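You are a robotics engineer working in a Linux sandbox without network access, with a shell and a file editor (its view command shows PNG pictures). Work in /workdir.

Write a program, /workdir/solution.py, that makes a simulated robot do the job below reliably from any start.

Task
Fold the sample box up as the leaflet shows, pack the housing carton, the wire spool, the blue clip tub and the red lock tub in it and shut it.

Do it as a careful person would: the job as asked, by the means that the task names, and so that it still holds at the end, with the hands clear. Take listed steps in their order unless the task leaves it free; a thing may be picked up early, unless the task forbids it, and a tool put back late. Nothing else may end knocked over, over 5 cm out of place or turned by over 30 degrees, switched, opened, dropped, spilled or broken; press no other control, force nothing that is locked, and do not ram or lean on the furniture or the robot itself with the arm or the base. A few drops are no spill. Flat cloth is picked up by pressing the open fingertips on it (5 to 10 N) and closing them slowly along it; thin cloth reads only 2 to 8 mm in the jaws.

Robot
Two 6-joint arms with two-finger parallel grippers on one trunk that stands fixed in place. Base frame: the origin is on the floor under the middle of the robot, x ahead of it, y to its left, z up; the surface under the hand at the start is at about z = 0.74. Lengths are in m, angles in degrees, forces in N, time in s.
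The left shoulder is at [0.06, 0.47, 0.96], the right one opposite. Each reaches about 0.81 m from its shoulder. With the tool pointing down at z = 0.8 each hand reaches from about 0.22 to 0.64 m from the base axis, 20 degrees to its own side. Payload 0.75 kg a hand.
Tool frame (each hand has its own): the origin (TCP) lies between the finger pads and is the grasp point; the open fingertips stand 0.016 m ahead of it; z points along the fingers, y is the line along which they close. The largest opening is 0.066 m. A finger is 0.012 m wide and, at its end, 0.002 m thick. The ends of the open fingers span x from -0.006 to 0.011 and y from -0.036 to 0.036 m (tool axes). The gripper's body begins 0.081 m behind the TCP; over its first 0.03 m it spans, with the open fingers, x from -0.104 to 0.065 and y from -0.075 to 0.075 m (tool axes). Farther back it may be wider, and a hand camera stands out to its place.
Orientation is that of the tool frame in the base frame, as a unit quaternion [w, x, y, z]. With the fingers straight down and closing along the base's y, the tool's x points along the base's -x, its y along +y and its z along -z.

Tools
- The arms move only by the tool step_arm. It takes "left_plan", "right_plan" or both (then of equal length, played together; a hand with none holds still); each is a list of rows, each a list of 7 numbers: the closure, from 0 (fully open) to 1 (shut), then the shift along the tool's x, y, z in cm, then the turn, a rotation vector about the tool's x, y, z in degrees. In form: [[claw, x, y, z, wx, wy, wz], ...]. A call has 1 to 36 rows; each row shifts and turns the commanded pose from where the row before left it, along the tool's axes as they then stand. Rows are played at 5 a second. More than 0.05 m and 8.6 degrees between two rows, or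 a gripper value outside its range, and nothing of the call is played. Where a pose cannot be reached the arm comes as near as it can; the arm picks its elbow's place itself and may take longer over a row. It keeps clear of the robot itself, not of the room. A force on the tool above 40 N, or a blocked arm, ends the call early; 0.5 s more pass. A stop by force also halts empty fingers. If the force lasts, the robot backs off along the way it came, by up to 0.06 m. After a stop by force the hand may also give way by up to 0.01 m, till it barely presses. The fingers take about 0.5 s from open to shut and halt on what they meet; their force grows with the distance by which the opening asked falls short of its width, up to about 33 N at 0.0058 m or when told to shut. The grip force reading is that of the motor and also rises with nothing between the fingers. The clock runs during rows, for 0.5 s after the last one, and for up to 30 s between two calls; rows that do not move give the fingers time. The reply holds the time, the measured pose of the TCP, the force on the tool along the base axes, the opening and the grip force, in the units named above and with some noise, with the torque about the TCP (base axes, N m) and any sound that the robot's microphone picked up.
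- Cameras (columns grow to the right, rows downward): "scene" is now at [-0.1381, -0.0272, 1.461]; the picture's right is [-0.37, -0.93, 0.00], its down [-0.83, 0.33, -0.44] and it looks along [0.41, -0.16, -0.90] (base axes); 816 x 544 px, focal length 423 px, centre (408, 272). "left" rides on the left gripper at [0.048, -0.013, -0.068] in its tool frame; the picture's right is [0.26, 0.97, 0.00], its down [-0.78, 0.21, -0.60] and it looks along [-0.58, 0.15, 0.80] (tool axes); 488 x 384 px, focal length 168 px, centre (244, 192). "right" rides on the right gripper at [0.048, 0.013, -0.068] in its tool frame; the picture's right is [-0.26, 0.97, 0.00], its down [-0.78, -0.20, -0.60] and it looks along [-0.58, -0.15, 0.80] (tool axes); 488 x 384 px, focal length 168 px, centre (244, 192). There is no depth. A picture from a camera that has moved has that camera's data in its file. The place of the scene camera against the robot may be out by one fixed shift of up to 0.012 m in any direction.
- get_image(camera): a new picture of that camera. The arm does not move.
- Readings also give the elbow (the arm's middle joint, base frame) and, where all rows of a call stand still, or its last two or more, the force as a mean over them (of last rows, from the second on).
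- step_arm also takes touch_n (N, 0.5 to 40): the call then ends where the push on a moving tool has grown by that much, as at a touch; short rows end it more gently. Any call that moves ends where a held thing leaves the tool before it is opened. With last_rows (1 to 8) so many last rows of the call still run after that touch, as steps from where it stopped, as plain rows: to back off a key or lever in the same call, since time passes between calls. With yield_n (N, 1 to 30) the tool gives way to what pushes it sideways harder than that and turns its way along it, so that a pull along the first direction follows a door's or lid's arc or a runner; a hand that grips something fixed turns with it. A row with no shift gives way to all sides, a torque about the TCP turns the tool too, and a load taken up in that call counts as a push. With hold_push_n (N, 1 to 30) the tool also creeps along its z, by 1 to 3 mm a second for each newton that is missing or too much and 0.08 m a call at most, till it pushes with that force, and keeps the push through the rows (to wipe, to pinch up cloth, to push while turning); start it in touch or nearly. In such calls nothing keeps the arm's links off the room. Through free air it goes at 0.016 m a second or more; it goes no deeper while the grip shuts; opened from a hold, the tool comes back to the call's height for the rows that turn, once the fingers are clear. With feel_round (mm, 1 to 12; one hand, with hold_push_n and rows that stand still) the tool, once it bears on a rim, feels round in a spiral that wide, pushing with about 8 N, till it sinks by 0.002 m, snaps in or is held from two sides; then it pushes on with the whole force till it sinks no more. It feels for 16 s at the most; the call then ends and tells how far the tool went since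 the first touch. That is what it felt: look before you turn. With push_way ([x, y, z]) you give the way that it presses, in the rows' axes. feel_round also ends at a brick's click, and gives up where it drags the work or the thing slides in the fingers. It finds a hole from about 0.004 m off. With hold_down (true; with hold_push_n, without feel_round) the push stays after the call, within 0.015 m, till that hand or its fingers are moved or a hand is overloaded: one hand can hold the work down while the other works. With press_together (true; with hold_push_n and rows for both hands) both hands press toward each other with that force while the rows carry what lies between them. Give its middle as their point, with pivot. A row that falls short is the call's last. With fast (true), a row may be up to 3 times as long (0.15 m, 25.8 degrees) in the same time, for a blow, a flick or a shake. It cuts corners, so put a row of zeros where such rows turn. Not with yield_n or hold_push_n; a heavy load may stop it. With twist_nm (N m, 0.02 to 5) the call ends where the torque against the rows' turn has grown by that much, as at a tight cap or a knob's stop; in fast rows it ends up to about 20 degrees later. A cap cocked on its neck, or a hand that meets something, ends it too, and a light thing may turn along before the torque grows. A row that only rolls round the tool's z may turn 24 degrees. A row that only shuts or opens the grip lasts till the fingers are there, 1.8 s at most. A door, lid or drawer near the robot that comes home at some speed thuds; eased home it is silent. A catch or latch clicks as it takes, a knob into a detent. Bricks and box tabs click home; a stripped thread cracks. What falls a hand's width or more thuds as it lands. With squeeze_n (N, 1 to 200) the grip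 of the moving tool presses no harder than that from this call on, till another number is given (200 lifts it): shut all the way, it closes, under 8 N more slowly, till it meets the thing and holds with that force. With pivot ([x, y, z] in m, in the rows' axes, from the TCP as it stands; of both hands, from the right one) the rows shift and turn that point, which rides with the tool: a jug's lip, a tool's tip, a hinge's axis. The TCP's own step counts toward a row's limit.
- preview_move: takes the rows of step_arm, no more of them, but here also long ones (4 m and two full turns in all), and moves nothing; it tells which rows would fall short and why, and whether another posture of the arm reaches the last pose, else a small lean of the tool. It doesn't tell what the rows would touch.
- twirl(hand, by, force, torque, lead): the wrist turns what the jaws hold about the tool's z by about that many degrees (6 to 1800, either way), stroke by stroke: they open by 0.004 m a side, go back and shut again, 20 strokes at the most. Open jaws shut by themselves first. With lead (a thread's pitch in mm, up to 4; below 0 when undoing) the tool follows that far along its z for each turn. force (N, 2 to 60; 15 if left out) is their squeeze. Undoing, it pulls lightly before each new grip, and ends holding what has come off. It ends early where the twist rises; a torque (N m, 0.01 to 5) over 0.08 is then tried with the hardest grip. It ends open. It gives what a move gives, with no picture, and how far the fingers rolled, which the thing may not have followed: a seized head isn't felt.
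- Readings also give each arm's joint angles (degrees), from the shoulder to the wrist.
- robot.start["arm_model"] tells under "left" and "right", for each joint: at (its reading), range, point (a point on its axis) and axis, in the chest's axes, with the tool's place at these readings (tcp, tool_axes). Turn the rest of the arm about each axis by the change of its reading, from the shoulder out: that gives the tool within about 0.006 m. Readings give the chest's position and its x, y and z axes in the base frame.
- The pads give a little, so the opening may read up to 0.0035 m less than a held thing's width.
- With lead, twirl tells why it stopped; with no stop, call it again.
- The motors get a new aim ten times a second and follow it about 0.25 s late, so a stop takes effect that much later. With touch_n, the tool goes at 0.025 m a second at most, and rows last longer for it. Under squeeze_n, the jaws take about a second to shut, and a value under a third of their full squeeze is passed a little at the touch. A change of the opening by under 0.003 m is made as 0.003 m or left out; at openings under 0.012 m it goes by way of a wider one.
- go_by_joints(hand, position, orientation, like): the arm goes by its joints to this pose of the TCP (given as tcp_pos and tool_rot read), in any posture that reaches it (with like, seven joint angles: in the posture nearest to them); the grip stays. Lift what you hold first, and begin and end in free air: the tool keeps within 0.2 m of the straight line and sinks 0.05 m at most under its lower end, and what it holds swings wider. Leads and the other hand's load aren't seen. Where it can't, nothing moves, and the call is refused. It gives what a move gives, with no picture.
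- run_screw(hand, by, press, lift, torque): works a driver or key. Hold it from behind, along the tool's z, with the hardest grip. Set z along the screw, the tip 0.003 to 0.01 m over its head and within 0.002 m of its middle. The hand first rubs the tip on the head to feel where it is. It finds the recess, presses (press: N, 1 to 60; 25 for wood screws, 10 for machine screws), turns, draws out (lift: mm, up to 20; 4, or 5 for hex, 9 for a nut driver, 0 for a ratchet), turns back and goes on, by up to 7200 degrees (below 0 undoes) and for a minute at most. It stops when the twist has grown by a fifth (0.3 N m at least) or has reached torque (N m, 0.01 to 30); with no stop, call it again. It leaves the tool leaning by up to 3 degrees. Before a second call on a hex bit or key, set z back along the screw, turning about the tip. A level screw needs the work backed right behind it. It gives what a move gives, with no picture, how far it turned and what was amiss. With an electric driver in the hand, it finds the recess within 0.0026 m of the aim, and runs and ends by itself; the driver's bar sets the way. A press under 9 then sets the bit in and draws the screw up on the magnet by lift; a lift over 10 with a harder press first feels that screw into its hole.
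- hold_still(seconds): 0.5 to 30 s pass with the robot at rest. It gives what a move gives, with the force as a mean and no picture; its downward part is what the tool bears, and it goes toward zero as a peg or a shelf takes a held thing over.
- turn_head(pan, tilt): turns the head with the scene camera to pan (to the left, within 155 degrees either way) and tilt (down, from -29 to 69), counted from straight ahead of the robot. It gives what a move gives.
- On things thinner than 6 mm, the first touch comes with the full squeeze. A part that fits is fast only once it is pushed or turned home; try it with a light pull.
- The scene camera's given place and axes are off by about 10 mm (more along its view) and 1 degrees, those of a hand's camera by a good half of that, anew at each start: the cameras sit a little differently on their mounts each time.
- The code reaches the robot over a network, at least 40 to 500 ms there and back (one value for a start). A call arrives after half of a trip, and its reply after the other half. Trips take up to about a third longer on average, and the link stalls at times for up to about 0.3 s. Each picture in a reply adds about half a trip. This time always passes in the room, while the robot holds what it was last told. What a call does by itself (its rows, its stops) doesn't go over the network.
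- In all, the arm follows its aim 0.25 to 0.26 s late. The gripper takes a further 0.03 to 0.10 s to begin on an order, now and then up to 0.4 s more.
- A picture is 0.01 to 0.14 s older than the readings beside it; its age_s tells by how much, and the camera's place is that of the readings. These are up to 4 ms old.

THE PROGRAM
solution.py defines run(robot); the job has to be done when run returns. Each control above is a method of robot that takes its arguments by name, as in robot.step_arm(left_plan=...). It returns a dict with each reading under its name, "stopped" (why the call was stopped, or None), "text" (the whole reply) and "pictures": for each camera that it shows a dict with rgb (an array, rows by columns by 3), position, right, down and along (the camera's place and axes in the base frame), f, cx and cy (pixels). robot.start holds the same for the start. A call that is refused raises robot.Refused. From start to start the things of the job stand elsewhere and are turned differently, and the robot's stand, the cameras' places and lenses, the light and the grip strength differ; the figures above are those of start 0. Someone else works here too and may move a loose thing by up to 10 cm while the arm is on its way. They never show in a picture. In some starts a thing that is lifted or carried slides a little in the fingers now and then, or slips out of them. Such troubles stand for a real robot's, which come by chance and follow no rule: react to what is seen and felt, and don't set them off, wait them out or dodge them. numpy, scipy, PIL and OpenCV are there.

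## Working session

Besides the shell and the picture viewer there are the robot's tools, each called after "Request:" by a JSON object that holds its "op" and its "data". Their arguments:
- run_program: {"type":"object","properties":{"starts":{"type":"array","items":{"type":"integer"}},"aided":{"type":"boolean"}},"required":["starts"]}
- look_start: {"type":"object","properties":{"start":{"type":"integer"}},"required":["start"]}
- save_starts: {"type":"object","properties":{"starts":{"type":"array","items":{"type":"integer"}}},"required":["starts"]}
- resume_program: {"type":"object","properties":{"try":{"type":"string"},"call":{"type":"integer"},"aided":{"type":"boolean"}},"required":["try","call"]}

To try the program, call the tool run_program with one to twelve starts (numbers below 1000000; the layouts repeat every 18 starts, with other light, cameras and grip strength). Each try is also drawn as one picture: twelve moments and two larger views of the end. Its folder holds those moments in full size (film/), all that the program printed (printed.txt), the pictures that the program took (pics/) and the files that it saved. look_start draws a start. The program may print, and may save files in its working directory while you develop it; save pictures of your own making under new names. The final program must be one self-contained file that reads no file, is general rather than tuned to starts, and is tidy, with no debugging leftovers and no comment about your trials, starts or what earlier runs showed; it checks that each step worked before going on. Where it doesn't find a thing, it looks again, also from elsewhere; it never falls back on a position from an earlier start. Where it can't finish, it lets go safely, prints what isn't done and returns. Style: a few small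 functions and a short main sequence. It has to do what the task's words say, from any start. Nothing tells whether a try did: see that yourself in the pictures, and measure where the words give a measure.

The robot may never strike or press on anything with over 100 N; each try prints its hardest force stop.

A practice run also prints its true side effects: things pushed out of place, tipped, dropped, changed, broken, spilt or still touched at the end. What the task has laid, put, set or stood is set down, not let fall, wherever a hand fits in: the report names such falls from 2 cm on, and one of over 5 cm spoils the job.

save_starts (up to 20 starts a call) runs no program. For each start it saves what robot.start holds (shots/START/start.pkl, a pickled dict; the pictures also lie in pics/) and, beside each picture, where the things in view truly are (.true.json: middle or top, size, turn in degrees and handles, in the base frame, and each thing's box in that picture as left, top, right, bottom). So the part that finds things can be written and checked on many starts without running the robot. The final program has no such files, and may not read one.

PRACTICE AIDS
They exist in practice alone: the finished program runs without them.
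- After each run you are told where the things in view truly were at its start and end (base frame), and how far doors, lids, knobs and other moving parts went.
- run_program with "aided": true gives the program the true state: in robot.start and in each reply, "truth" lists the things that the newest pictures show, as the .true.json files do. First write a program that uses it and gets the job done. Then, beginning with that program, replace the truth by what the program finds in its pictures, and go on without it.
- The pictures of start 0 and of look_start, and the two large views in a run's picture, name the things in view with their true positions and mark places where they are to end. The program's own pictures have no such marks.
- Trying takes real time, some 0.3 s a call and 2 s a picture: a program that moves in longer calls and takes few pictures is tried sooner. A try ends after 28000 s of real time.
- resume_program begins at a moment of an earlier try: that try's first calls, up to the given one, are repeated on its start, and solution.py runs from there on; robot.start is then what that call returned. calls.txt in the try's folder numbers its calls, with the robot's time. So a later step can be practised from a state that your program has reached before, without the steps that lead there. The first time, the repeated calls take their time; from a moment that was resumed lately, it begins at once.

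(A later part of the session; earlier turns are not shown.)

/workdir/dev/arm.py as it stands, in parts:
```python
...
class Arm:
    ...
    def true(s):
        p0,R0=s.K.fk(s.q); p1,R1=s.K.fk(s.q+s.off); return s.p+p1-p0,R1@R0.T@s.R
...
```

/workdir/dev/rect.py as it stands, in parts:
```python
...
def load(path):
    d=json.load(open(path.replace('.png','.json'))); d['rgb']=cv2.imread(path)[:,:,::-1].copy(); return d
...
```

View /workdir/v/a.png

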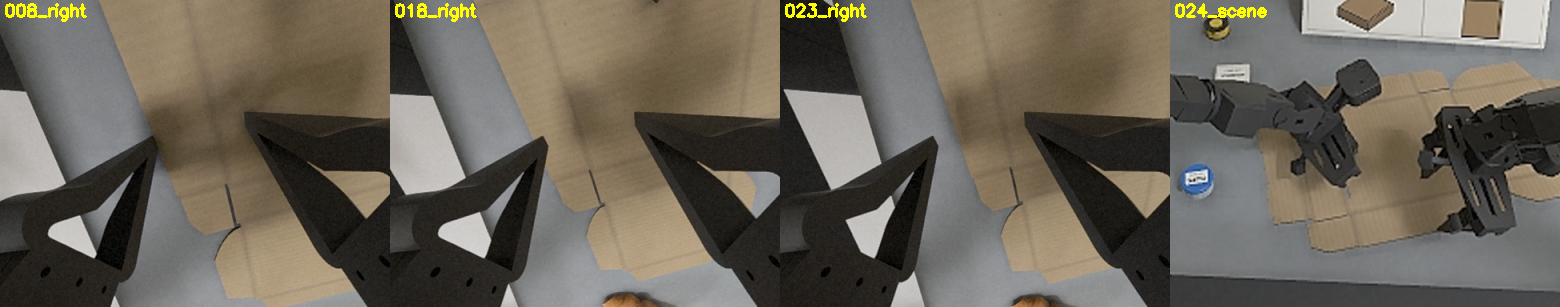

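```bash
cd /workdir; ls; ls dev runs; wc -l dev/*.py; cat dev/kin.py dev/arm.py
```

```text
__pycache__
dev
pics
runs
shots
solution.py
start0
v
dev:
a1.py
a2.py
a3.py
a4.py
a5.py
a5b.py
a6.py
a7.py
a8.py
arm.py
common.py
e1.py
e2.py
e3.py
e4.py
e5.py
e6.py
fits.pkl
g.pkl
kin.py
mk.sh
model.py
mont.py
rect.py

runs:
002_start12
003_start12
004_start12
004_start17
005_start12
006_start12
007_start12
008_start17
009_start17
   12 dev/a1.py
   24 dev/a2.py
   20 dev/a3.py
   22 dev/a4.py
   24 dev/a5.py
   25 dev/a5b.py
   17 dev/a6.py
   42 dev/a7.py
   15 dev/a8.py
   74 dev/arm.py
   19 dev/common.py
   27 dev/e1.py
   39 dev/e2.py
   23 dev/e3.py
   16 dev/e4.py
   21 dev/e5.py
   18 dev/e6.py
   34 dev/kin.py
  129 dev/model.py
   14 dev/mont.py
   17 dev/rect.py
  632 total
import numpy as np, pickle
from scipy.spatial.transform import Rotation as Ro
def quat(R):
    q=Ro.from_matrix(R).as_quat(); return [float(q[3]),float(q[0]),float(q[1]),float(q[2])]
def qmat(q): return Ro.from_quat([q[1],q[2],q[3],q[0]]).as_matrix()
def rv(v): return Ro.from_rotvec(v).as_matrix()
def logR(R): return Ro.from_matrix(R).as_rotvec()
def Rz(d): return rv([0,0,np.radians(d)])
def frame(z,y):
    z=np.array(z,float); z/=np.linalg.norm(z); y=np.array(y,float); y-=z*(y@z); y/=np.linalg.norm(y)
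    return np.c_[np.cross(y,z),y,z]
DOWN=frame([0,0,-1],[0,1,0])
J6=[0,1,3,4,5,6]
class Kin:
    def __init__(s,m):
        s.at=np.radians(m['at'])[J6]; s.P=np.array(m['point'])[J6]+[0,0,0.96]; s.A=np.array(m['axis'])[J6]
        s.A/=np.linalg.norm(s.A,axis=1)[:,None]
        s.p=np.array(m['tcp'])+[0,0,.96]; s.R=Ro.from_matrix(np.array(m['tool_axes']).T).as_matrix(); s.rng=np.radians(m['range'])[J6]
    def fk(s,q,jac=False):
        R=np.eye(3); t=np.zeros(3); P=[];A=[]
        for i in range(6):
            P.append(R@s.P[i]+t); A.append(R@s.A[i])
            r=rv(s.A[i]*(q[i]-s.at[i])); t=t+R@(s.P[i]-r@s.P[i]); R=R@r
        p=R@s.p+t; Rt=R@s.R
        if not jac: return p,Rt
        P=np.array(P);A=np.array(A)
        return p,Rt,np.r_[np.cross(A,p-P).T,A.T],P,A
    def ik(s,p,R,q):
        q=np.array(q,float)
        for _ in range(60):
            pp,RR,J,_,_=s.fk(q,True); e=np.r_[p-pp,logR(R@RR.T)]
            if np.linalg.norm(e)<1e-6: break
            d=np.linalg.solve(J.T@J+1e-6*np.eye(6),J.T@e); q+=d*min(1,0.3/np.abs(d).max())
        return q,np.linalg.norm(e)
from model import *
TABLE=0.74
KP=np.array([55,265,227,12,37,12.])
class Arm:
    def __init__(s,robot,h,r):
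        s.robot=robot; s.h=h; s.K=Kin(r['arm_model'][h]) if 'arm_model' in r else None; s.off=np.zeros(6); s.mount=np.zeros(6); s.fr=1.0; s.claw=0.; s.dir=np.zeros(6)
        s.read(r); s.cmd=(s.p.copy(),s.R.copy()); s.qd=s.q.copy()
    def read(s,r):
        h=s.h; s.q=np.radians(r[h+'_joint angles'])[J6]; s.p=np.array(r[h+'_tcp_pos']); s.R=qmat(r[h+'_tool_rot']); s.F=np.array(r[h+'_contact_force']); s.open=r[h+'_opening']; s.grip=r[h+'_grasp_force']
    def true(s):
        p0,R0=s.K.fk(s.q); p1,R1=s.K.fk(s.q+s.off); return s.p+p1-p0,R1@R0.T@s.R
    def goal(s): return s.K.fk(s.qd+s.off)
    def lag(s,q):
        p,R,J,P,A=s.K.fk(q,True); g=np.cross(p-P,[0,0,-1]); g=(g*A).sum(1)
        sag=np.array([0,2.7*g[1],.9*g[2],2.6*g[3],1.8*g[4],0]); band=np.array([.18,.25+1.7*abs(g[1]),.48,.18,.28,.24])*s.fr
        return np.radians(sag),np.radians(band),J
    def rows(s,path):
        """path: list of (p,R,claw,push) in the true frame"""
        out=[]
        for p,R,claw,push in path:
            q,e=s.K.ik(p,R,s.qd+s.off); q=q-s.off
            if e>1e-3 or (q<s.K.rng[:,0]).any() or (q>s.K.rng[:,1]).any(): raise RuntimeError(f'{s.h} unreachable {p} {np.degrees(q).round()}')
            s.dir=np.clip(s.dir+(q-s.qd)/np.radians(.06),-1,1); s.qd=q
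            sag,band,J=s.lag(q)
            tau=J[:3].T@push; d=s.dir
            p1,R1=s.K.fk(q-sag+band*d+tau/KP)
            p0,R0=s.cmd; out.append([float(claw)]+[float(x) for x in np.r_[100*(R0.T@(p1-p0)),np.degrees(logR(R0.T@R1))]]); s.cmd=(p1,R1); s.claw=claw
        return out
    def line(s,way,step=.02,turn=5.5):
        """way: list of dicts p,R,claw,push,n"""
        p,R=getattr(s,'aim',None) or s.goal(); c=s.claw; u=getattr(s,'push',np.zeros(3)); path=[]
        for w in way:
            p1=np.array(w.get('p',p),float); R1=w.get('R',R); c1=w.get('claw',c); u1=np.array(w.get('push',u),float); o=np.array(w.get('pivot',[0,0,0]))
            a=logR(R.T@R1); A=p+R@o; B=p1+R1@o
            n=int(max(w.get('n',1),np.ceil(np.linalg.norm(p1-p)/w.get('step',step)),np.ceil(np.degrees(np.linalg.norm(a))/turn)))
            for i in range(1,n+1):
                t=i/n; Rt=R@rv(a*t); path.append((A+(B-A)*t-Rt@o,Rt,c+(c1-c)*t,u+(u1-u)*t))
            p,R,c,u=p1,R1,c1,u1
        s.aim=(p,R); s.push=u
        return path
class Bot:
    def __init__(s,robot):
        s.robot=robot; s.A={h:Arm(robot,h,robot.start) for h in ('left','right')}; s.last=robot.start; s.log=[]; s.n=0
    def take(s,r):
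        for a in s.A.values(): a.read(r)
        s.last=r; s.n+=1
        if r['stopped']: print('STOP',r['stopped'])
        return r
    def jump(s,h,p,R):
        a=s.A[h]; q,e=a.K.ik(np.array(p),R,a.qd+a.off); q=q-a.off; p1,R1=a.K.fk(q-a.lag(q)[0])
        like=np.degrees(np.insert(q,2,0)).tolist()
        s.take(s.robot.go_by_joints(hand=h,position=p1.tolist(),orientation=quat(R1),like=like))
        a.cmd=(p1,R1); a.dir=np.zeros(6); a.qd=q; a.aim=(np.array(p,float),R); a.push=np.zeros(3)
    def move(s,left=None,right=None,step=.02,**kw):
        plans={h:s.A[h].rows(s.A[h].line(w,step)) for h,w in (('left',left),('right',right)) if w}
        n=max(map(len,plans.values()))
        for h in plans: plans[h]+=[[float(s.A[h].claw)]+[0.]*6]*(n-len(plans[h]))
        for i in range(0,n,36):
            r=s.take(s.robot.step_arm(**{h+'_plan':plans[h][i:i+36] for h in plans},**kw))
            if r['stopped']: break
        return r
    def pic(s,c,tag=''):
        r=s.robot.get_image(camera=c); s.n+=1; s.truth=r.get('truth'); s.log.append((s.n,tag,c,r['pictures'][c],s.last,s.truth)); return r['pictures'][c]
SH={'right side':'sideR','left side':'sideL','right front ear':'fearR','left front ear':'fearL','right back ear':'bearR','left back ear':'bearL','front wall':'front','wall top':'top','inner wall':'inner','back wall':'back','lid':'lid','lid flap':'flap','left lid wing':'wingL','right lid wing':'wingR'}
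def tstate(t):
    o={}
    for x in t or []:
        if x['name']=='sample box': o['box']=(*x['centre'],round((x['yaw']+360)%360-180),x['tilt'])
        elif x['name'][11:] in SH and abs(x['now'])>.4: o[SH[x['name'][11:]]]=x['now']
    return o
def tool(az,tilt,close):
    """fingers point down, tilted by `tilt` toward heading az; y axis as near as can be to heading `close`"""
    a=np.radians(az); t=np.radians(tilt); c=np.radians(close)
    return frame([np.sin(t)*np.cos(a),np.sin(t)*np.sin(a),-np.cos(t)],[np.cos(c),np.sin(c),0])
```

```bash
cd /workdir; cat dev/model.py dev/common.py dev/mk.sh dev/e6.py dev/mont.py
```

```text
import numpy as np, cv2
from kin import *
THICK=0.003
G0=dict(side=133.7,eo=131.8,ei=89.4,fe=138,fc=117.7,fx=121.7,be=133.2,bc=112.6,bx=121.7,wx=87.9,ix=82.8,ie=180.1,tab=183.1,t0=30.7,t1=64.3,s0=29.6,s1=65.3,sa=72.6,sb=76.4,
 bw=86.6,w0=133,w1x=98.2,w1y=141.2,w2x=110.7,w2y=157,wo=121.3,w3=177.7,w4=260,w5=275.3,f0=77.8,f1=65.8,fl=320.7)
def build(g):
    from types import SimpleNamespace as N
    g=N(**g)
    P={}
    def add(n,parent,pivot,axis,poly,free):
        P[n]=dict(parent=parent,pivot=np.r_[pivot,0]/1000,axis=np.r_[axis,0.],poly=np.array(poly,float)/1000,free=[np.array(f,float)/1000 for f in free])
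    mir=lambda pts:[(-x,y) for x,y in pts][::-1]
    slot=[(g.s0,g.sa),(g.s0,g.sb),(g.s1,g.sb),(g.s1,g.sa),(g.s0,g.sa)]
    add('base',None,(0,0),(0,0),[(-86.5,-81.5),(86.5,-81.5),(86.5,81.5),(-86.5,81.5)],[slot,mir(slot)])
    add('front','base',(0,81.5),(1,0),[(-g.wx,81.5),(g.wx,81.5),(g.wx,128.5),(-g.wx,128.5)],[[(g.wx,81.5),(g.wx,128.5)],[(-g.wx,128.5),(-g.wx,81.5)]])
    add('top','front',(0,128.5),(1,0),[(-g.wx,128.5),(g.wx,128.5),(g.wx,135.3),(-g.wx,135.3)],[[(g.wx,128.5),(g.wx,135.3)],[(-g.wx,135.3),(-g.wx,128.5)]])
    e=[(g.ix,135.3),(g.ix,g.ie),(g.t1,g.ie),(g.t1,g.tab),(g.t0,g.tab),(g.t0,g.ie)]
    add('inner','top',(0,135.3),(1,0),[(-g.ix,135.3),(g.ix,135.3),(g.ix,g.ie),(-g.ix,g.ie)],[e+mir(e)])
    add('back','base',(0,-81.5),(-1,0),[(-g.bw,-128.6),(g.bw,-128.6),(g.bw,-81.5),(-g.bw,-81.5)],[[(g.bw,-128.6),(g.bw,-81.5)],[(-g.bw,-81.5),(-g.bw,-128.6)]])
    add('lid','back',(0,-128.6),(-1,0),[(-82,-281.5),(82,-281.5),(82,-128.6),(-82,-128.6)],[])
    e=[(-g.f0,-281.5),(-g.f1,-g.fl),(g.f1,-g.fl),(g.f0,-281.5)]
    add('flap','lid',(0,-281.5),(-1,0),e,[e])
    for s,t in ((1,'L'),(-1,'R')):
        m=(lambda p:p) if s>0 else mir
        add('side'+t,'base',(s*86.5,0),(0,-s),m([(86.5,-78),(g.side,-78),(g.side,78),(86.5,78)]),[m([(g.side,-78),(g.side,78)])])
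        e=m([(g.eo,78),(g.eo,g.fc),(g.fx,g.fe),(g.ei,g.fe),(g.ei,78)]); add('fear'+t,'side'+t,(0,78),(1,0),e,[e])
        e=m([(g.ei,-78),(g.ei,-g.be),(g.bx,-g.be),(g.eo,-g.bc),(g.eo,-78)]); add('bear'+t,'side'+t,(0,-78),(-1,0),e,[e])
        e=m([(82,-g.w5),(g.wo,-g.w4),(g.wo,-g.w3),(g.w2x,-g.w2y),(g.w1x,-g.w1y),(82,-g.w0)]); add('wing'+t,'lid',(s*82,0),(0,-s),e,[e])
    return P
class Model:
    def __init__(s,g=G0,counts=None):
        s.P=build(g); s.names=list(s.P); s.hinges=s.names[1:]
        pts=[];out=[];pan=[];s.counts=[]; k=0
        for i,n in enumerate(s.names):
            for line in s.P[n]['free']:
                for a,b in zip(line[:-1],line[1:]):
                    L=np.linalg.norm(b-a); m=max(1,int(L/.004)) if counts is None else counts[k]; k+=1; s.counts.append(m)
                    for t in (np.arange(m)+1)/(m+1):
                        pts.append(a+t*(b-a)); out.append(np.array([b[1]-a[1],a[0]-b[0]])/L); pan.append(i)
        s.pts=np.c_[pts,np.zeros(len(pts))]; s.out=np.c_[out,np.zeros(len(pts))]; s.pan=np.array(pan)
        s.anc=np.zeros((len(s.names),len(s.names)),bool)
        for i,n in enumerate(s.names):
            while n: s.anc[i,s.names.index(n)]=True; n=s.P[n]['parent']
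    def pose(s,ang):
        T={'base':(np.eye(3),np.zeros(3))}
        for n in s.hinges:
            p=s.P[n]; R,t=T[p['parent']]; r=rv(p['axis']*np.radians(ang.get(n,0))); T[n]=(R@r,t+R@(p['pivot']-r@p['pivot']))
        return T
    def hits(s,T,C,D,skip=None):
        """ray C+t*D: smallest t>0 at which a panel is met"""
        best=np.full(len(D),np.inf)
        for i,n in enumerate(s.names):
            R,t=T[n]; c=R.T@(C-t); d=D@R
            with np.errstate(all='ignore'):
                k=(np.sign(c[2])*THICK/2-c[2])/d[:,2]; q=c[:2]+k[:,None]*d[:,:2]; ok=k>0
                poly=s.P[n]['poly']
                for a,b in zip(poly,np.roll(poly,-1,0)): ok&=(b[0]-a[0])*(q[:,1]-a[1])-(b[1]-a[1])*(q[:,0]-a[0])>0
            if skip is not None: ok&=skip!=i
            best=np.where(ok&(k<best),k,best)
        return best
    def edges(s,ang,C):
        T=s.pose(ang); R=np.array([T[n][0] for n in s.names])[s.pan]; t=np.array([T[n][1] for n in s.names])[s.pan]
        X=np.einsum('nij,nj->ni',R,s.pts)+t; O=np.einsum('nij,nj->ni',R,s.out); N=R[:,:,2]
        N=N*np.sign(((C-X)*N).sum(1))[:,None]; X=X+N*THICK/2
        return T,X,O,N
def project(pic,C,Rc,X):
    Q=(X-C)@Rc; z=np.maximum(Q[:,2],1e-4)
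    return np.c_[pic['f']*Q[:,0]/z+pic['cx']-.5,pic['f']*Q[:,1]/z+pic['cy']-.5],Q
def sample(img,uv):
    return cv2.remap(img,uv[...,0].astype('f4'),uv[...,1].astype('f4'),cv2.INTER_LINEAR,borderMode=cv2.BORDER_REPLICATE)
def prep(pic):
    if 'tan' in pic: return
    im=cv2.GaussianBlur(pic['rgb'].astype('f4'),(0,0),.6); r,g,b=im.transpose(2,0,1)
    sm=cv2.GaussianBlur(im,(0,0),1.0); S=sm.sum(2)+15
    a=(sm[...,0]-sm[...,2])/S; c=(sm[...,0]-sm[...,1])/S
    card=(a>.11)&(a<.33)&(c>.025)&(c<.15)&(S>130)
    pic['card']=card.astype('f4'); pic['tan']=np.maximum(r-b,0)+.15*g
    pic['grey']=im.mean(2)
    dark=cv2.morphologyEx(((sm.max(2)<62)&(sm[...,0]-sm[...,2]<20)).astype('u1'),cv2.MORPH_OPEN,np.ones((7,7),'u1'))
    pic['dark']=cv2.dilate(dark,np.ones((7,7),'u1')).astype('f4')
def measure(M,pic,C,Rc,ang,reach):
    T,X,O,N=M.edges(ang,C); uv,Q=project(pic,C,Rc,X); H,W=pic['tan'].shape
    V=X-C; V/=np.linalg.norm(V,axis=1)[:,None]
    ok=(Q[:,2]>.02)&(uv[:,0]>3)&(uv[:,0]<W-4)&(uv[:,1]>3)&(uv[:,1]<H-4)&(np.abs((V*N).sum(1))>.15)
    ok&=M.hits(T,C,X-C,M.pan)>.99
    tg=project(pic,C,Rc,X+np.cross(N,O)*1e-4)[0]-uv; n=np.c_[tg[:,1],-tg[:,0]]; n/=np.linalg.norm(n,axis=1)[:,None]+1e-12
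    n*=np.sign(((project(pic,C,Rc,X+O*1e-4)[0]-uv)*n).sum(1))[:,None]
    i=np.flatnonzero(ok)
    if len(i)<3: return T,X,n,i[:0],np.zeros(0),np.zeros(0)
    d=np.arange(-reach-3,reach+3.1,.5); L=uv[i,None]+d[None,:,None]*n[i,None]
    tan=sample(pic['tan'],L); card=sample(pic['card'],L); dark=sample(pic['dark'],L)
    drop=(tan[:,4:-8]-tan[:,8:-4])/(tan[:,4:-8]+10); raw=tan[:,4:-8]-tan[:,8:-4]; dd=d[6:-6]
    inside=(L[:,6:-6,0]>1)&(L[:,6:-6,0]<W-2)&(L[:,6:-6,1]>1)&(L[:,6:-6,1]<H-2)
    good=(card[:,:-12]>.5)&(dark[:,6:-6]<.1)&(drop>.15)&inside
    sc=np.where(good,raw,0)*np.exp(-.5*(dd/reach)**2*1.5)
    k=sc.argmax(1); j=np.arange(len(i)); f=(sc[j,k]>0)&(k>0)&(k<len(dd)-1)&(sample(pic['dark'],uv[i,None])[:,0]<.1)
    k=np.clip(k,1,len(dd)-2); a,b,c=raw[j,k-1],raw[j,k],raw[j,k+1]
    off=dd[k]+.4+.5*np.clip(.5*(a-c)/np.minimum(a-2*b+c,-1e-6),-1,1)
    seen=sample(pic['dark'],uv[i,None])[:,0]<.1
    return T,X,n,i[f],off[f],i[seen]
def fit(M,pic,C,Rc,ang={},sig={},st=.01,sr=4,reaches=(24,16,10,6,4,3,2),about=None):
    prep(pic); C=C.copy(); Rc=Rc.copy(); ang0=dict(ang); ang={n:ang.get(n,0.) for n in M.hinges}; free=[n for n in M.hinges if sig.get(n,0)>0]
    x=np.zeros(6+len(free)); W=1/np.r_[[st]*3,[np.radians(sr)]*3,[np.radians(sig[n]) for n in free]]**2
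    for reach in reaches:
        T,X,n,i,off,seen=measure(M,pic,C,Rc,ang,reach)
        if len(i)<8: return None
        uv,Q=project(pic,C,Rc,X[i]); f=pic['f']
        g=np.c_[n[i]*f/Q[:,2:],-(n[i]*Q[:,:2]).sum(1)*f/Q[:,2]**2]@Rc.T
        o=C if about is None else about
        J=[-g,-np.cross(X[i]-o,g)]
        for h in free:
            R,t=T[h]; p=M.P[h]; J.append(((np.cross(R@p['axis'],X[i]-(R@p['pivot']+t))*g).sum(1)*M.anc[M.pan[i],M.names.index(h)])[:,None])
        J=np.concatenate(J,1); dx=np.zeros(len(x))
        for k in range(8):
            s=max(.5,reach*.5*.8**k); r=off-J@dx; w=1/(1+(r/s)**2)**2/max(s,1.5)**2
            A=J.T@(J*w[:,None])+np.diag(W); dx=np.linalg.solve(A,J.T@(w*off)-W*x)
        x+=dx; dR=rv(dx[3:6]); C=o+dR@(C-o)+dx[:3]; Rc=dR@Rc
        if about is not None: about=about+dx[:3]
        for h,d in zip(free,dx[6:]): ang[h]+=np.degrees(d)
    r=off-J@dx; inl=np.abs(r)<1
    return dict(C=C,R=Rc,ang=ang,n=int(inl.sum()),seen=len(seen),rms=float(np.sqrt(np.mean(r[inl]**2))) if inl.any() else 9,cov=np.linalg.inv(A),i=i,r=r,nrm=n[i],X=X[i],x=x,free=free)
def draw(M,pic,C,Rc,ang,s=2,res=None):
    im=cv2.resize(pic['rgb'],None,fx=s,fy=s,interpolation=cv2.INTER_CUBIC)
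    T,X,O,N=M.edges(ang,C); uv,Q=project(pic,C,Rc,X); ok=(Q[:,2]>.02)&(M.hits(T,C,X-C,M.pan)>.99)
    good=set() if res is None else set(res['i'][np.abs(res['r'])<1])
    for k in np.flatnonzero(ok):
        u=(uv[k]+.5)*s-.5
        if np.abs(u).max()<5000: cv2.circle(im,(int(round(u[0])),int(round(u[1]))),1,(0,255,0) if k in good else (255,0,0),-1)
    return im
np.set_printoptions(suppress=True,precision=1)
class Ex:
    def __init__(s,robot):
        s.B=Bot(robot); s.L,s.R=s.B.A['left'],s.B.A['right']
        s.L.off=np.radians([.04,-.47,.63,1.02,-1.74,-2.07]); s.R.off=np.radians([1.07,.77,-.81,-3.46,.69,1.39])
        s.o=np.array([.405,-.088,TABLE]); s.Bx=Rz(13); s.out=open('out.txt','w')
    def sync(s):
        b=tstate(s.B.last.get('truth')).get('box')
        if b: s.o=np.array([b[0],b[1],TABLE]); s.Bx=Rz(b[3])
    def W(s,x,y,z): return s.o+s.Bx@np.array([x,y,z])/1000
    def at(s,tip,R,pt=(0,0,16),**k):
        pt=np.array(pt)/1000; R=s.Bx@R
        return dict(p=s.W(*tip)-R@pt,R=R,pivot=pt,**k)
    def rep(s,tag,h='right'):
        a=s.B.A[h]; p,R=a.true()
        print(s.B.n,tag,h[0],'tip',(s.Bx.T@(p+R@[0,0,.016]-s.o)*1000).round(1),'err',((p-a.aim[0])*1000).round(1),np.degrees(logR(R@a.aim[1].T)).round(1),'F',a.F.round(),'op',a.open,a.grip,str(tstate(s.B.last.get('truth'))).replace("'",''),[k+str(v) for k,v in s.B.last.items() if k not in s.B.robot.start and 'mean' not in k and 'allow' not in k] or '',file=s.out,flush=True)
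def Ry(d): return rv([0,np.radians(d),0])
def Rx(d): return rv([np.radians(d),0,0])
def claw(w): return 1-w/66
#!/bin/bash
# usage: mk.sh file...  -> solution.py
cd /workdir/dev; cat kin.py model.py arm.py "$@" | grep -v -E "^from (kin|model|arm|rect) import" > ../solution.py; python3 -m py_compile ../solution.py
def run(robot):
    E=Ex(robot); B=E.B; at=E.at; rep=E.rep
    RL=tool(-75,35,15); RR=Ry(-8)@tool(90,15,0)
    B.jump('left',E.W(0,100,130),E.Bx@RL); B.jump('right',E.W(-106,-30,120),E.Bx@RR)
    pad=(-1.5,-33,16)
    B.move(left=[at((0,45,20),RL,claw=1,pt=(-1.5,0,16))],right=[at((-140,-30,15),RR,pt=pad)]); rep('hover')
    B.move(left=[at((0,45,2),RL,pt=(-1.5,0,16))],right=[at((-140,-30,0),RR,pt=pad)],step=.005); rep('down','left'); rep('down')
    B.move(left=[dict(push=[0,0,-10],n=2)]); rep('hold','left')
    B.move(right=[at((-133,-30,0),RR,pt=pad,n=2),dict(push=E.Bx@[3,0,0],n=2)]); rep('edge')
    B.pic('right')
    for a in (4,8,15,25,35,45,55):
        t=np.radians(a); r=46.5
        B.move(right=[at((-86.5-r*np.cos(t),-30,r*np.sin(t)),RR,pt=pad,push=E.Bx@[3*np.cos(t),0,-3*np.sin(t)])],step=.004); rep(('arc',a))
    B.pic('right')
    B.move(right=[at((-112,-30,34),RR,pt=pad,push=[0,0,0])],step=.004); rep('rel')
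    B.move(right=[at((-142,-30,34),RR,pt=pad)],step=.004); rep('out')
    B.move(right=[dict(n=10)]); rep('wait')
    B.pic('right'); B.pic('scene')
import sys,glob,cv2,numpy as np
# mont.py run [cols] [scale] [select...]
run=sorted(glob.glob(f'/workdir/runs/{sys.argv[1]}*'))[-1]; cols=int(sys.argv[2]); sc=float(sys.argv[3])
fs=[f for f in sorted(glob.glob(run+'/pics/*.png'),key=lambda f:int(f.split('/')[-1].split('_')[0])) if '/000_' not in f]
if len(sys.argv)>4: fs=eval('fs['+sys.argv[4]+']') if ':' in sys.argv[4] else [f for f in fs if f.split('/')[-1].split('_')[0].lstrip('0') in sys.argv[4:]]
ims=[]
for f in fs:
    im=cv2.imread(f)
    if 'scene' in f:
        import json; d=json.load(open(f[:-3]+'json')); Q=(np.array([.37,-.04,.8])-d['position'])@np.c_[d['right'],d['down'],d['along']]
        u,v=d['f']*Q[:2]/Q[2]+[408,272]; w=d['f']*.27/Q[2]; im=cv2.warpAffine(im,np.array([[244/w,0,244-u*244/w],[0,244/w,192-v*244/w]]),(488,384),flags=cv2.INTER_CUBIC)
    im=(255*(im/255.)**.75).astype('u1'); im=cv2.resize(im,None,fx=sc,fy=sc,interpolation=cv2.INTER_CUBIC if sc>1 else cv2.INTER_AREA); cv2.putText(im,f.split('/')[-1][:-4],(4,16),0,.55,(0,255,255),2); ims.append(im)
while len(ims)%cols: ims.append(ims[0]*0)
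cv2.imwrite('/workdir/v/a.png',np.vstack([np.hstack(ims[i:i+cols]) for i in range(0,len(ims),cols)]))
```

```bash
cd /workdir; ls start0 start0/pics runs/009_start17 runs/009_start17/* ; cat runs/009_start17/out.txt; cat shots/17/pics/000_scene.true.json | python3 -c "
import json,sys
d=json.load(sys.stdin)
for x in (d if isinstance(d,list) else d['things']):
    if 'box' in x['name'] or 'leaflet' in x['name'] : print(json.dumps(x)[:420])
"
```

```text
runs/009_start17/calls.txt
runs/009_start17/film.png
runs/009_start17/out.txt
runs/009_start17/printed.txt
runs/009_start17/solution.py

runs/009_start17:
calls.txt
film
film.png
out.txt
pics
printed.txt
solution.py

runs/009_start17/film:
00_0s.png
01_6s.png
02_6s.png
03_12s.png
04_12s.png
05_18s.png
06_18s.png
07_23s.png
08_23s.png
09_26s.png
10_26s.png
11_26s.png

runs/009_start17/pics:
000_left.json
000_left.png
000_right.json
000_right.png
000_scene.json
000_scene.png
008_right.json
008_right.png
018_right.json
018_right.png
023_right.json
023_right.png
024_scene.json
024_scene.png

start0:
pics

start0/pics:
000_left.json
000_left.png
000_right.json
000_right.png
000_scene.json
000_scene.png
3 hover r tip [-107.8  -30.3   19.9] err [-0.  -1.7 -0. ] [-0.3 -0.2 -0.1] F [3. 2. 5.] op 0.0661 0.0 {box: (0.405, -0.088, 0.741, 13, 0)} 
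4 down l tip [ 1.5 43.1  8.4] err [ 2.3 -2.4  7.1] [-0.6 -0.7 -0.1] F [-9. 13. 10.] op 0.0 25.6 {box: (0.406, -0.089, 0.741, 13, 0)} 
4 down r tip [-109.6  -30.5    5. ] err [-1.7 -2.3  0.1] [-0.4  0.3  0.2] F [-4. -4.  8.] op 0.0661 0.0 {box: (0.406, -0.089, 0.741, 13, 0)} 
5 hold l tip [ 1.5 42.9  8.2] err [ 2.5 -2.6  6.9] [-0.6 -0.6 -0.3] F [-4.  7. 15.] op 0.0 25.7 {box: (0.406, -0.09, 0.741, 13, 0)} 
6 edge r tip [-99.3 -30.    5.7] err [ 1.4 -1.1  0.7] [-0.1 -0.1 -0. ] F [-13.  -8.   7.] op 0.0661 0.1 {box: (0.407, -0.09, 0.741, 13, 0)} 
8 ('arc', 4) r tip [-98.5 -30.8   6. ] err [ 2.3 -1.7 -2.2] [-0.1  0.1 -0.1] F [-7. -1. -8.] op 0.0661 0.2 {box: (0.407, -0.089, 0.741, 14, 0)} 
9 ('arc', 8) r tip [-97.4 -31.1   7.4] err [ 3.  -1.9 -4.1] [-0.1 -0.2 -0. ] F [ -3.   2. -10.] op 0.0661 0.2 {box: (0.408, -0.089, 0.741, 14, 0), sideR: 1.7} 
10 ('arc', 15) r tip [-92.2 -32.4  16.5] err [ 7.2 -2.3 -0.5] [ 0.3 -0.4 -0.7] F [-2. -1. -7.] op 0.0661 0.1 {box: (0.408, -0.089, 0.741, 14, 0)} 
11 ('arc', 25) r tip [-88.1 -32.4  24.9] err [ 8.3 -2.1  0.3] [ 0.4 -0.8 -0.6] F [-2. -2. -9.] op 0.0661 0.0 {box: (0.408, -0.089, 0.741, 14, 0)} 
12 ('arc', 35) r tip [-85.9 -32.9  31.2] err [ 6.7 -2.9 -0.4] [ 0.  -0.5 -0.5] F [-2. -2. -8.] op 0.0661 0.1 {box: (0.408, -0.089, 0.741, 14, 0)} 
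13 ('arc', 45) r tip [-81.2 -32.8  37.9] err [ 6.1 -2.8  0. ] [-0.  -0.6 -0.6] F [-3. -1. -9.] op 0.0661 0.1 {box: (0.408, -0.089, 0.741, 14, 0)} 
14 ('arc', 55) r tip [-76.3 -32.7  42.4] err [ 4.9 -3.  -0.6] [-0.3 -0.5 -0.3] F [-3. -3. -8.] op 0.0661 0.0 {box: (0.408, -0.089, 0.741, 14, 0)} 
16 rel r tip [-76.1 -29.3  40.1] err [ 3.2 -0.   1.1] [ 0.1 -0.4 -0.2] F [-8. -8.  1.] op 0.0661 0.0 {box: (0.408, -0.089, 0.741, 14, 0)} 
17 out r tip [-109.7  -28.7   38.8] err [-0.2 -0.3 -0.2] [ 0.2  0.1 -0. ] F [ 9.  8. -6.] op 0.0661 0.1 {box: (0.408, -0.089, 0.741, 14, 0)} 
18 wait r tip [-110.3  -28.5   38.7] err [-0.9 -0.3 -0.3] [ 0.2 -0.1  0.1] F [ 7.  8. -5.] op 0.0661 0.0 {box: (0.408, -0.089, 0.741, 14, 0)} 
{"name": "sample box", "centre": [0.405, -0.088, 0.741], "size": [0.173, 0.163, 0.003], "yaw": -167.0, "tilt": 0, "foot_top_z": [0.74, 0.743], "box": [412, 332, 489, 399]}
{"name": "sample box inside", "top": [0.406, -0.09, 0.743], "size": [0.146, 0.126], "yaw": -167.0}
{"name": "sample box right side", "centre": [0.298, -0.113, 0.741], "moves": "turns", "axis": [-0.23, 0.97, 0.0], "pivot": [0.321, -0.108, 0.741], "now": 0.0, "shut_open": [90.0, 0.0], "box": [427, 387, 496, 417]}
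{"name": "sample box front wall", "centre": [0.381, 0.014, 0.741], "moves": "turns", "axis": [0.97, 0.23, 0.0], "pivot": [0.387, -0.009, 0.741], "now": -0.0, "shut_open": [90.0, 0.0], "box": [395, 341, 426, 403]}
{"name": "sample box right front ear", "centre": [0.274, -0.009, 0.741], "handles": [[0.272, 0.014, 0.741]], "moves": "turns", "axis": [0.97, 0.23, 0.0], "pivot": [0.28, -0.037, 0.741], "now": -0.0, "shut_open": [90.0, 0.0], "box": [403, 399, 431, 420]}
{"name": "sample box wall top", "centre": [0.375, 0.041, 0.741], "moves": "turns", "axis": [0.97, 0.23, 0.0], "pivot": [0.376, 0.037, 0.741], "now": -0.0, "shut_open": [90.0, 0.0], "box": [393, 345, 406, 402]}
{"name": "sample box inner wall", "centre": [0.369, 0.066, 0.741], "handles": [[0.365, 0.081, 0.741]], "moves": "turns", "axis": [0.97, 0.23, 0.0], "pivot": [0.374, 0.044, 0.741], "now": 0.0, "shut_open": [90.0, 0.0], "box": [377, 345, 403, 404]}
{"name": "sample box back wall", "centre": [0.43, -0.19, 0.741], "moves": "turns", "axis": [-0.97, -0.23, 0.0], "pivot": [0.424, -0.167, 0.741], "now": -0.0, "shut_open": [90.0, 0.0], "box": [467, 330, 507, 387]}
{"name": "sample box right back ear", "centre": [0.323, -0.215, 0.741], "handles": [[0.331, -0.234, 0.741]], "moves": "turns", "axis": [-0.97, -0.23, 0.0], "pivot": [0.316, -0.19, 0.741], "now": 0.0, "shut_open": [90.0, 0.0], "box": [489, 384, 515, 404]}
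{"name": "sample box left side", "centre": [0.513, -0.063, 0.741], "moves": "turns", "axis": [0.23, -0.97, 0.0], "pivot": [0.49, -0.068, 0.741], "now": 0.0, "shut_open": [90.0, 0.0], "box": [409, 320, 466, 341]}
{"name": "sample box left front ear", "centre": [0.488, 0.042, 0.741], "handles": [[0.473, 0.062, 0.741]], "moves": "turns", "axis": [0.97, 0.23, 0.0], "pivot": [0.495, 0.014, 0.741], "now": -0.0, "shut_open": [90.0, 0.0], "box": [390, 329, 412, 344]}
```

View /workdir/shots/17/pics/000_scene.png

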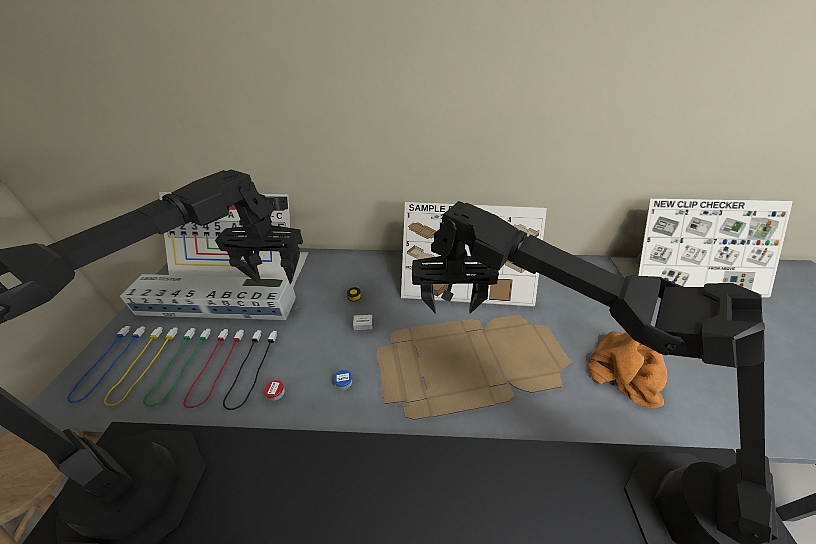

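```bash
cd /workdir; cat shots/17/pics/000_scene.true.json | python3 -c "
import json,sys,numpy as np
d=json.load(sys.stdin)
d=d if isinstance(d,list) else d['things']
b=[x for x in d if x['name']=='sample box'][0]
a=np.radians(b['yaw']+180); R=np.array([[np.cos(a),-np.sin(a)],[np.sin(a),np.cos(a)]])
for x in d:
    if 'sample box ' in x['name'] and 'moves' in x: print(x['name'],x['shut_open'],[(R.T@(np.array(h[:2])-b['centre'][:2])*1000).round() for h in x.get('handles',[])],[k for k in x if k not in ('name','centre','moves','axis','pivot','now','shut_open','box','handles')])
    elif 'lead' not in x['name']: print(json.dumps(x)[:300])
"; ls v pics
```

```text
{"name": "sample box", "centre": [0.405, -0.088, 0.741], "size": [0.173, 0.163, 0.003], "yaw": -167.0, "tilt": 0, "foot_top_z": [0.74, 0.743], "box": [412, 332, 489, 399]}
{"name": "housing carton", "centre": [0.526, 0.156, 0.751], "size": [0.054, 0.038, 0.022], "yaw": 96.0, "tilt": 0, "foot_top_z": [0.74, 0.762], "box": [353, 315, 373, 330]}
{"name": "sample box inside", "top": [0.406, -0.09, 0.743], "size": [0.146, 0.126], "yaw": -167.0}
{"name": "wire spool", "centre": [0.642, 0.203, 0.751], "size": [0.044, 0.044, 0.022], "yaw": 96.0, "tilt": 0, "foot_top_z": [0.74, 0.762], "box": [347, 287, 361, 302]}
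{"name": "blue clip tub", "centre": [0.338, 0.178, 0.751], "size": [0.044, 0.044, 0.022], "yaw": 103.0, "tilt": 0, "foot_top_z": [0.74, 0.762], "box": [334, 370, 352, 390]}
{"name": "red lock tub", "centre": [0.302, 0.339, 0.751], "size": [0.044, 0.044, 0.022], "yaw": -3.0, "tilt": 0, "foot_top_z": [0.74, 0.762], "box": [264, 380, 285, 401]}
sample box right side [90.0, 0.0] [] []
sample box front wall [90.0, 0.0] [] []
sample box right front ear [90.0, 0.0] [array([-107.,  129.])] []
sample box wall top [90.0, 0.0] [] []
sample box inner wall [90.0, 0.0] [array([ -1., 174.])] []
sample box back wall [90.0, 0.0] [] []
sample box right back ear [90.0, 0.0] [array([-105., -126.])] []
sample box left side [90.0, 0.0] [] []
sample box left front ear [90.0, 0.0] [array([100., 131.])] []
pics:

v:
a.png
m0.png
m1.png
m2.png
```

```bash
cd /workdir; python3 -c "
import json,sys,numpy as np,glob,collections
H=collections.defaultdict(list)
for f in glob.glob('shots/*/pics/*.true.json'):
    d=json.load(open(f)); d=d if isinstance(d,list) else d['things']
    b=[x for x in d if x['name']=='sample box']
    if not b: continue
    b=b[0]
    a=np.radians(b['yaw']+180); R=np.array([[np.cos(a),-np.sin(a)],[np.sin(a),np.cos(a)]])
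    for x in d:
        if 'sample box ' in x['name'] and 'moves' in x: H[x['name'],tuple(x['shut_open'])].append([(R.T@(np.array(h[:2])-b['centre'][:2])*1000) for h in x.get('handles',[])])
for k,v in H.items(): print(k,len(v),np.mean(v,0).round() if len(v[0]) else '')
"; ls runs/002_start12/pics runs/003_start12/pics | head -60
```

```text
('sample box front wall', (90.0, 0.0)) 51 
('sample box wall top', (90.0, 0.0)) 48 
('sample box left side', (90.0, 0.0)) 33 
('sample box right back ear', (90.0, 0.0)) 45 [[-105. -125.]]
('sample box right side', (90.0, 0.0)) 51 
('sample box back wall', (90.0, 0.0)) 45 
('sample box right lid wing', (90.0, 0.0)) 18 [[-113. -219.]]
('sample box right front ear', (90.0, 0.0)) 48 [[-106.  130.]]
('sample box lid', (90.0, 0.0)) 9 
('sample box left back ear', (90.0, 0.0)) 9 [[ 101. -124.]]
('sample box inner wall', (90.0, 0.0)) 42 [[ -0. 174.]]
('sample box left front ear', (90.0, 0.0)) 18 [[101. 130.]]
('sample box left lid wing', (90.0, 0.0)) 3 [[ 114. -218.]]
('sample box lid flap', (90.0, 0.0)) 3 [[   2. -313.]]
runs/002_start12/pics:
000_left.json
000_left.png
000_right.json
000_right.png
000_scene.json
000_scene.png
003_scene.json
003_scene.png
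006_right.json
006_right.png
008_right.json
008_right.png
011_right.json
011_right.png

runs/003_start12/pics:
000_left.json
000_left.png
000_right.json
000_right.png
000_scene.json
000_scene.png
```

```bash
cd /workdir; python3 - <<'E'
import json,glob,cv2,numpy as np
best=[]
for f in glob.glob('shots/*/pics/000_scene.true.json')+glob.glob('runs/*/pics/*scene.json'):
    pass
for n in range(18):
    d=json.load(open(f'shots/{n}/pics/000_scene.true.json')); d=d if isinstance(d,list) else d['things']
    for x in d:
        if 'leaflet' in x['name'] or 'sheet' in x['name']: print(n,x['name'],x.get('centre'),x['box'])
E
ls runs/00[2-7]*/pics/*scene.png | grep -v 000_
```

```text
10 leaflet [0.605, -0.282, 0.873] [352, 110, 514, 234]
runs/002_start12/pics/003_scene.png
runs/005_start12/pics/005_scene.png
runs/005_start12/pics/028_scene.png
runs/006_start12/pics/063_scene.png
runs/007_start12/pics/035_scene.png
```

```bash
cd /workdir; python3 - <<'E'
import cv2
im=cv2.imread('shots/10/pics/000_scene.png')[100:245,340:530]
cv2.imwrite('v/a.png',cv2.resize(im,None,fx=5,fy=5,interpolation=cv2.INTER_CUBIC))
E
ls runs/002_start12/pics
```

```text
000_left.json
000_left.png
000_right.json
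000_right.png
000_scene.json
000_scene.png
003_scene.json
003_scene.png
006_right.json
006_right.png
008_right.json
008_right.png
011_right.json
011_right.png
```

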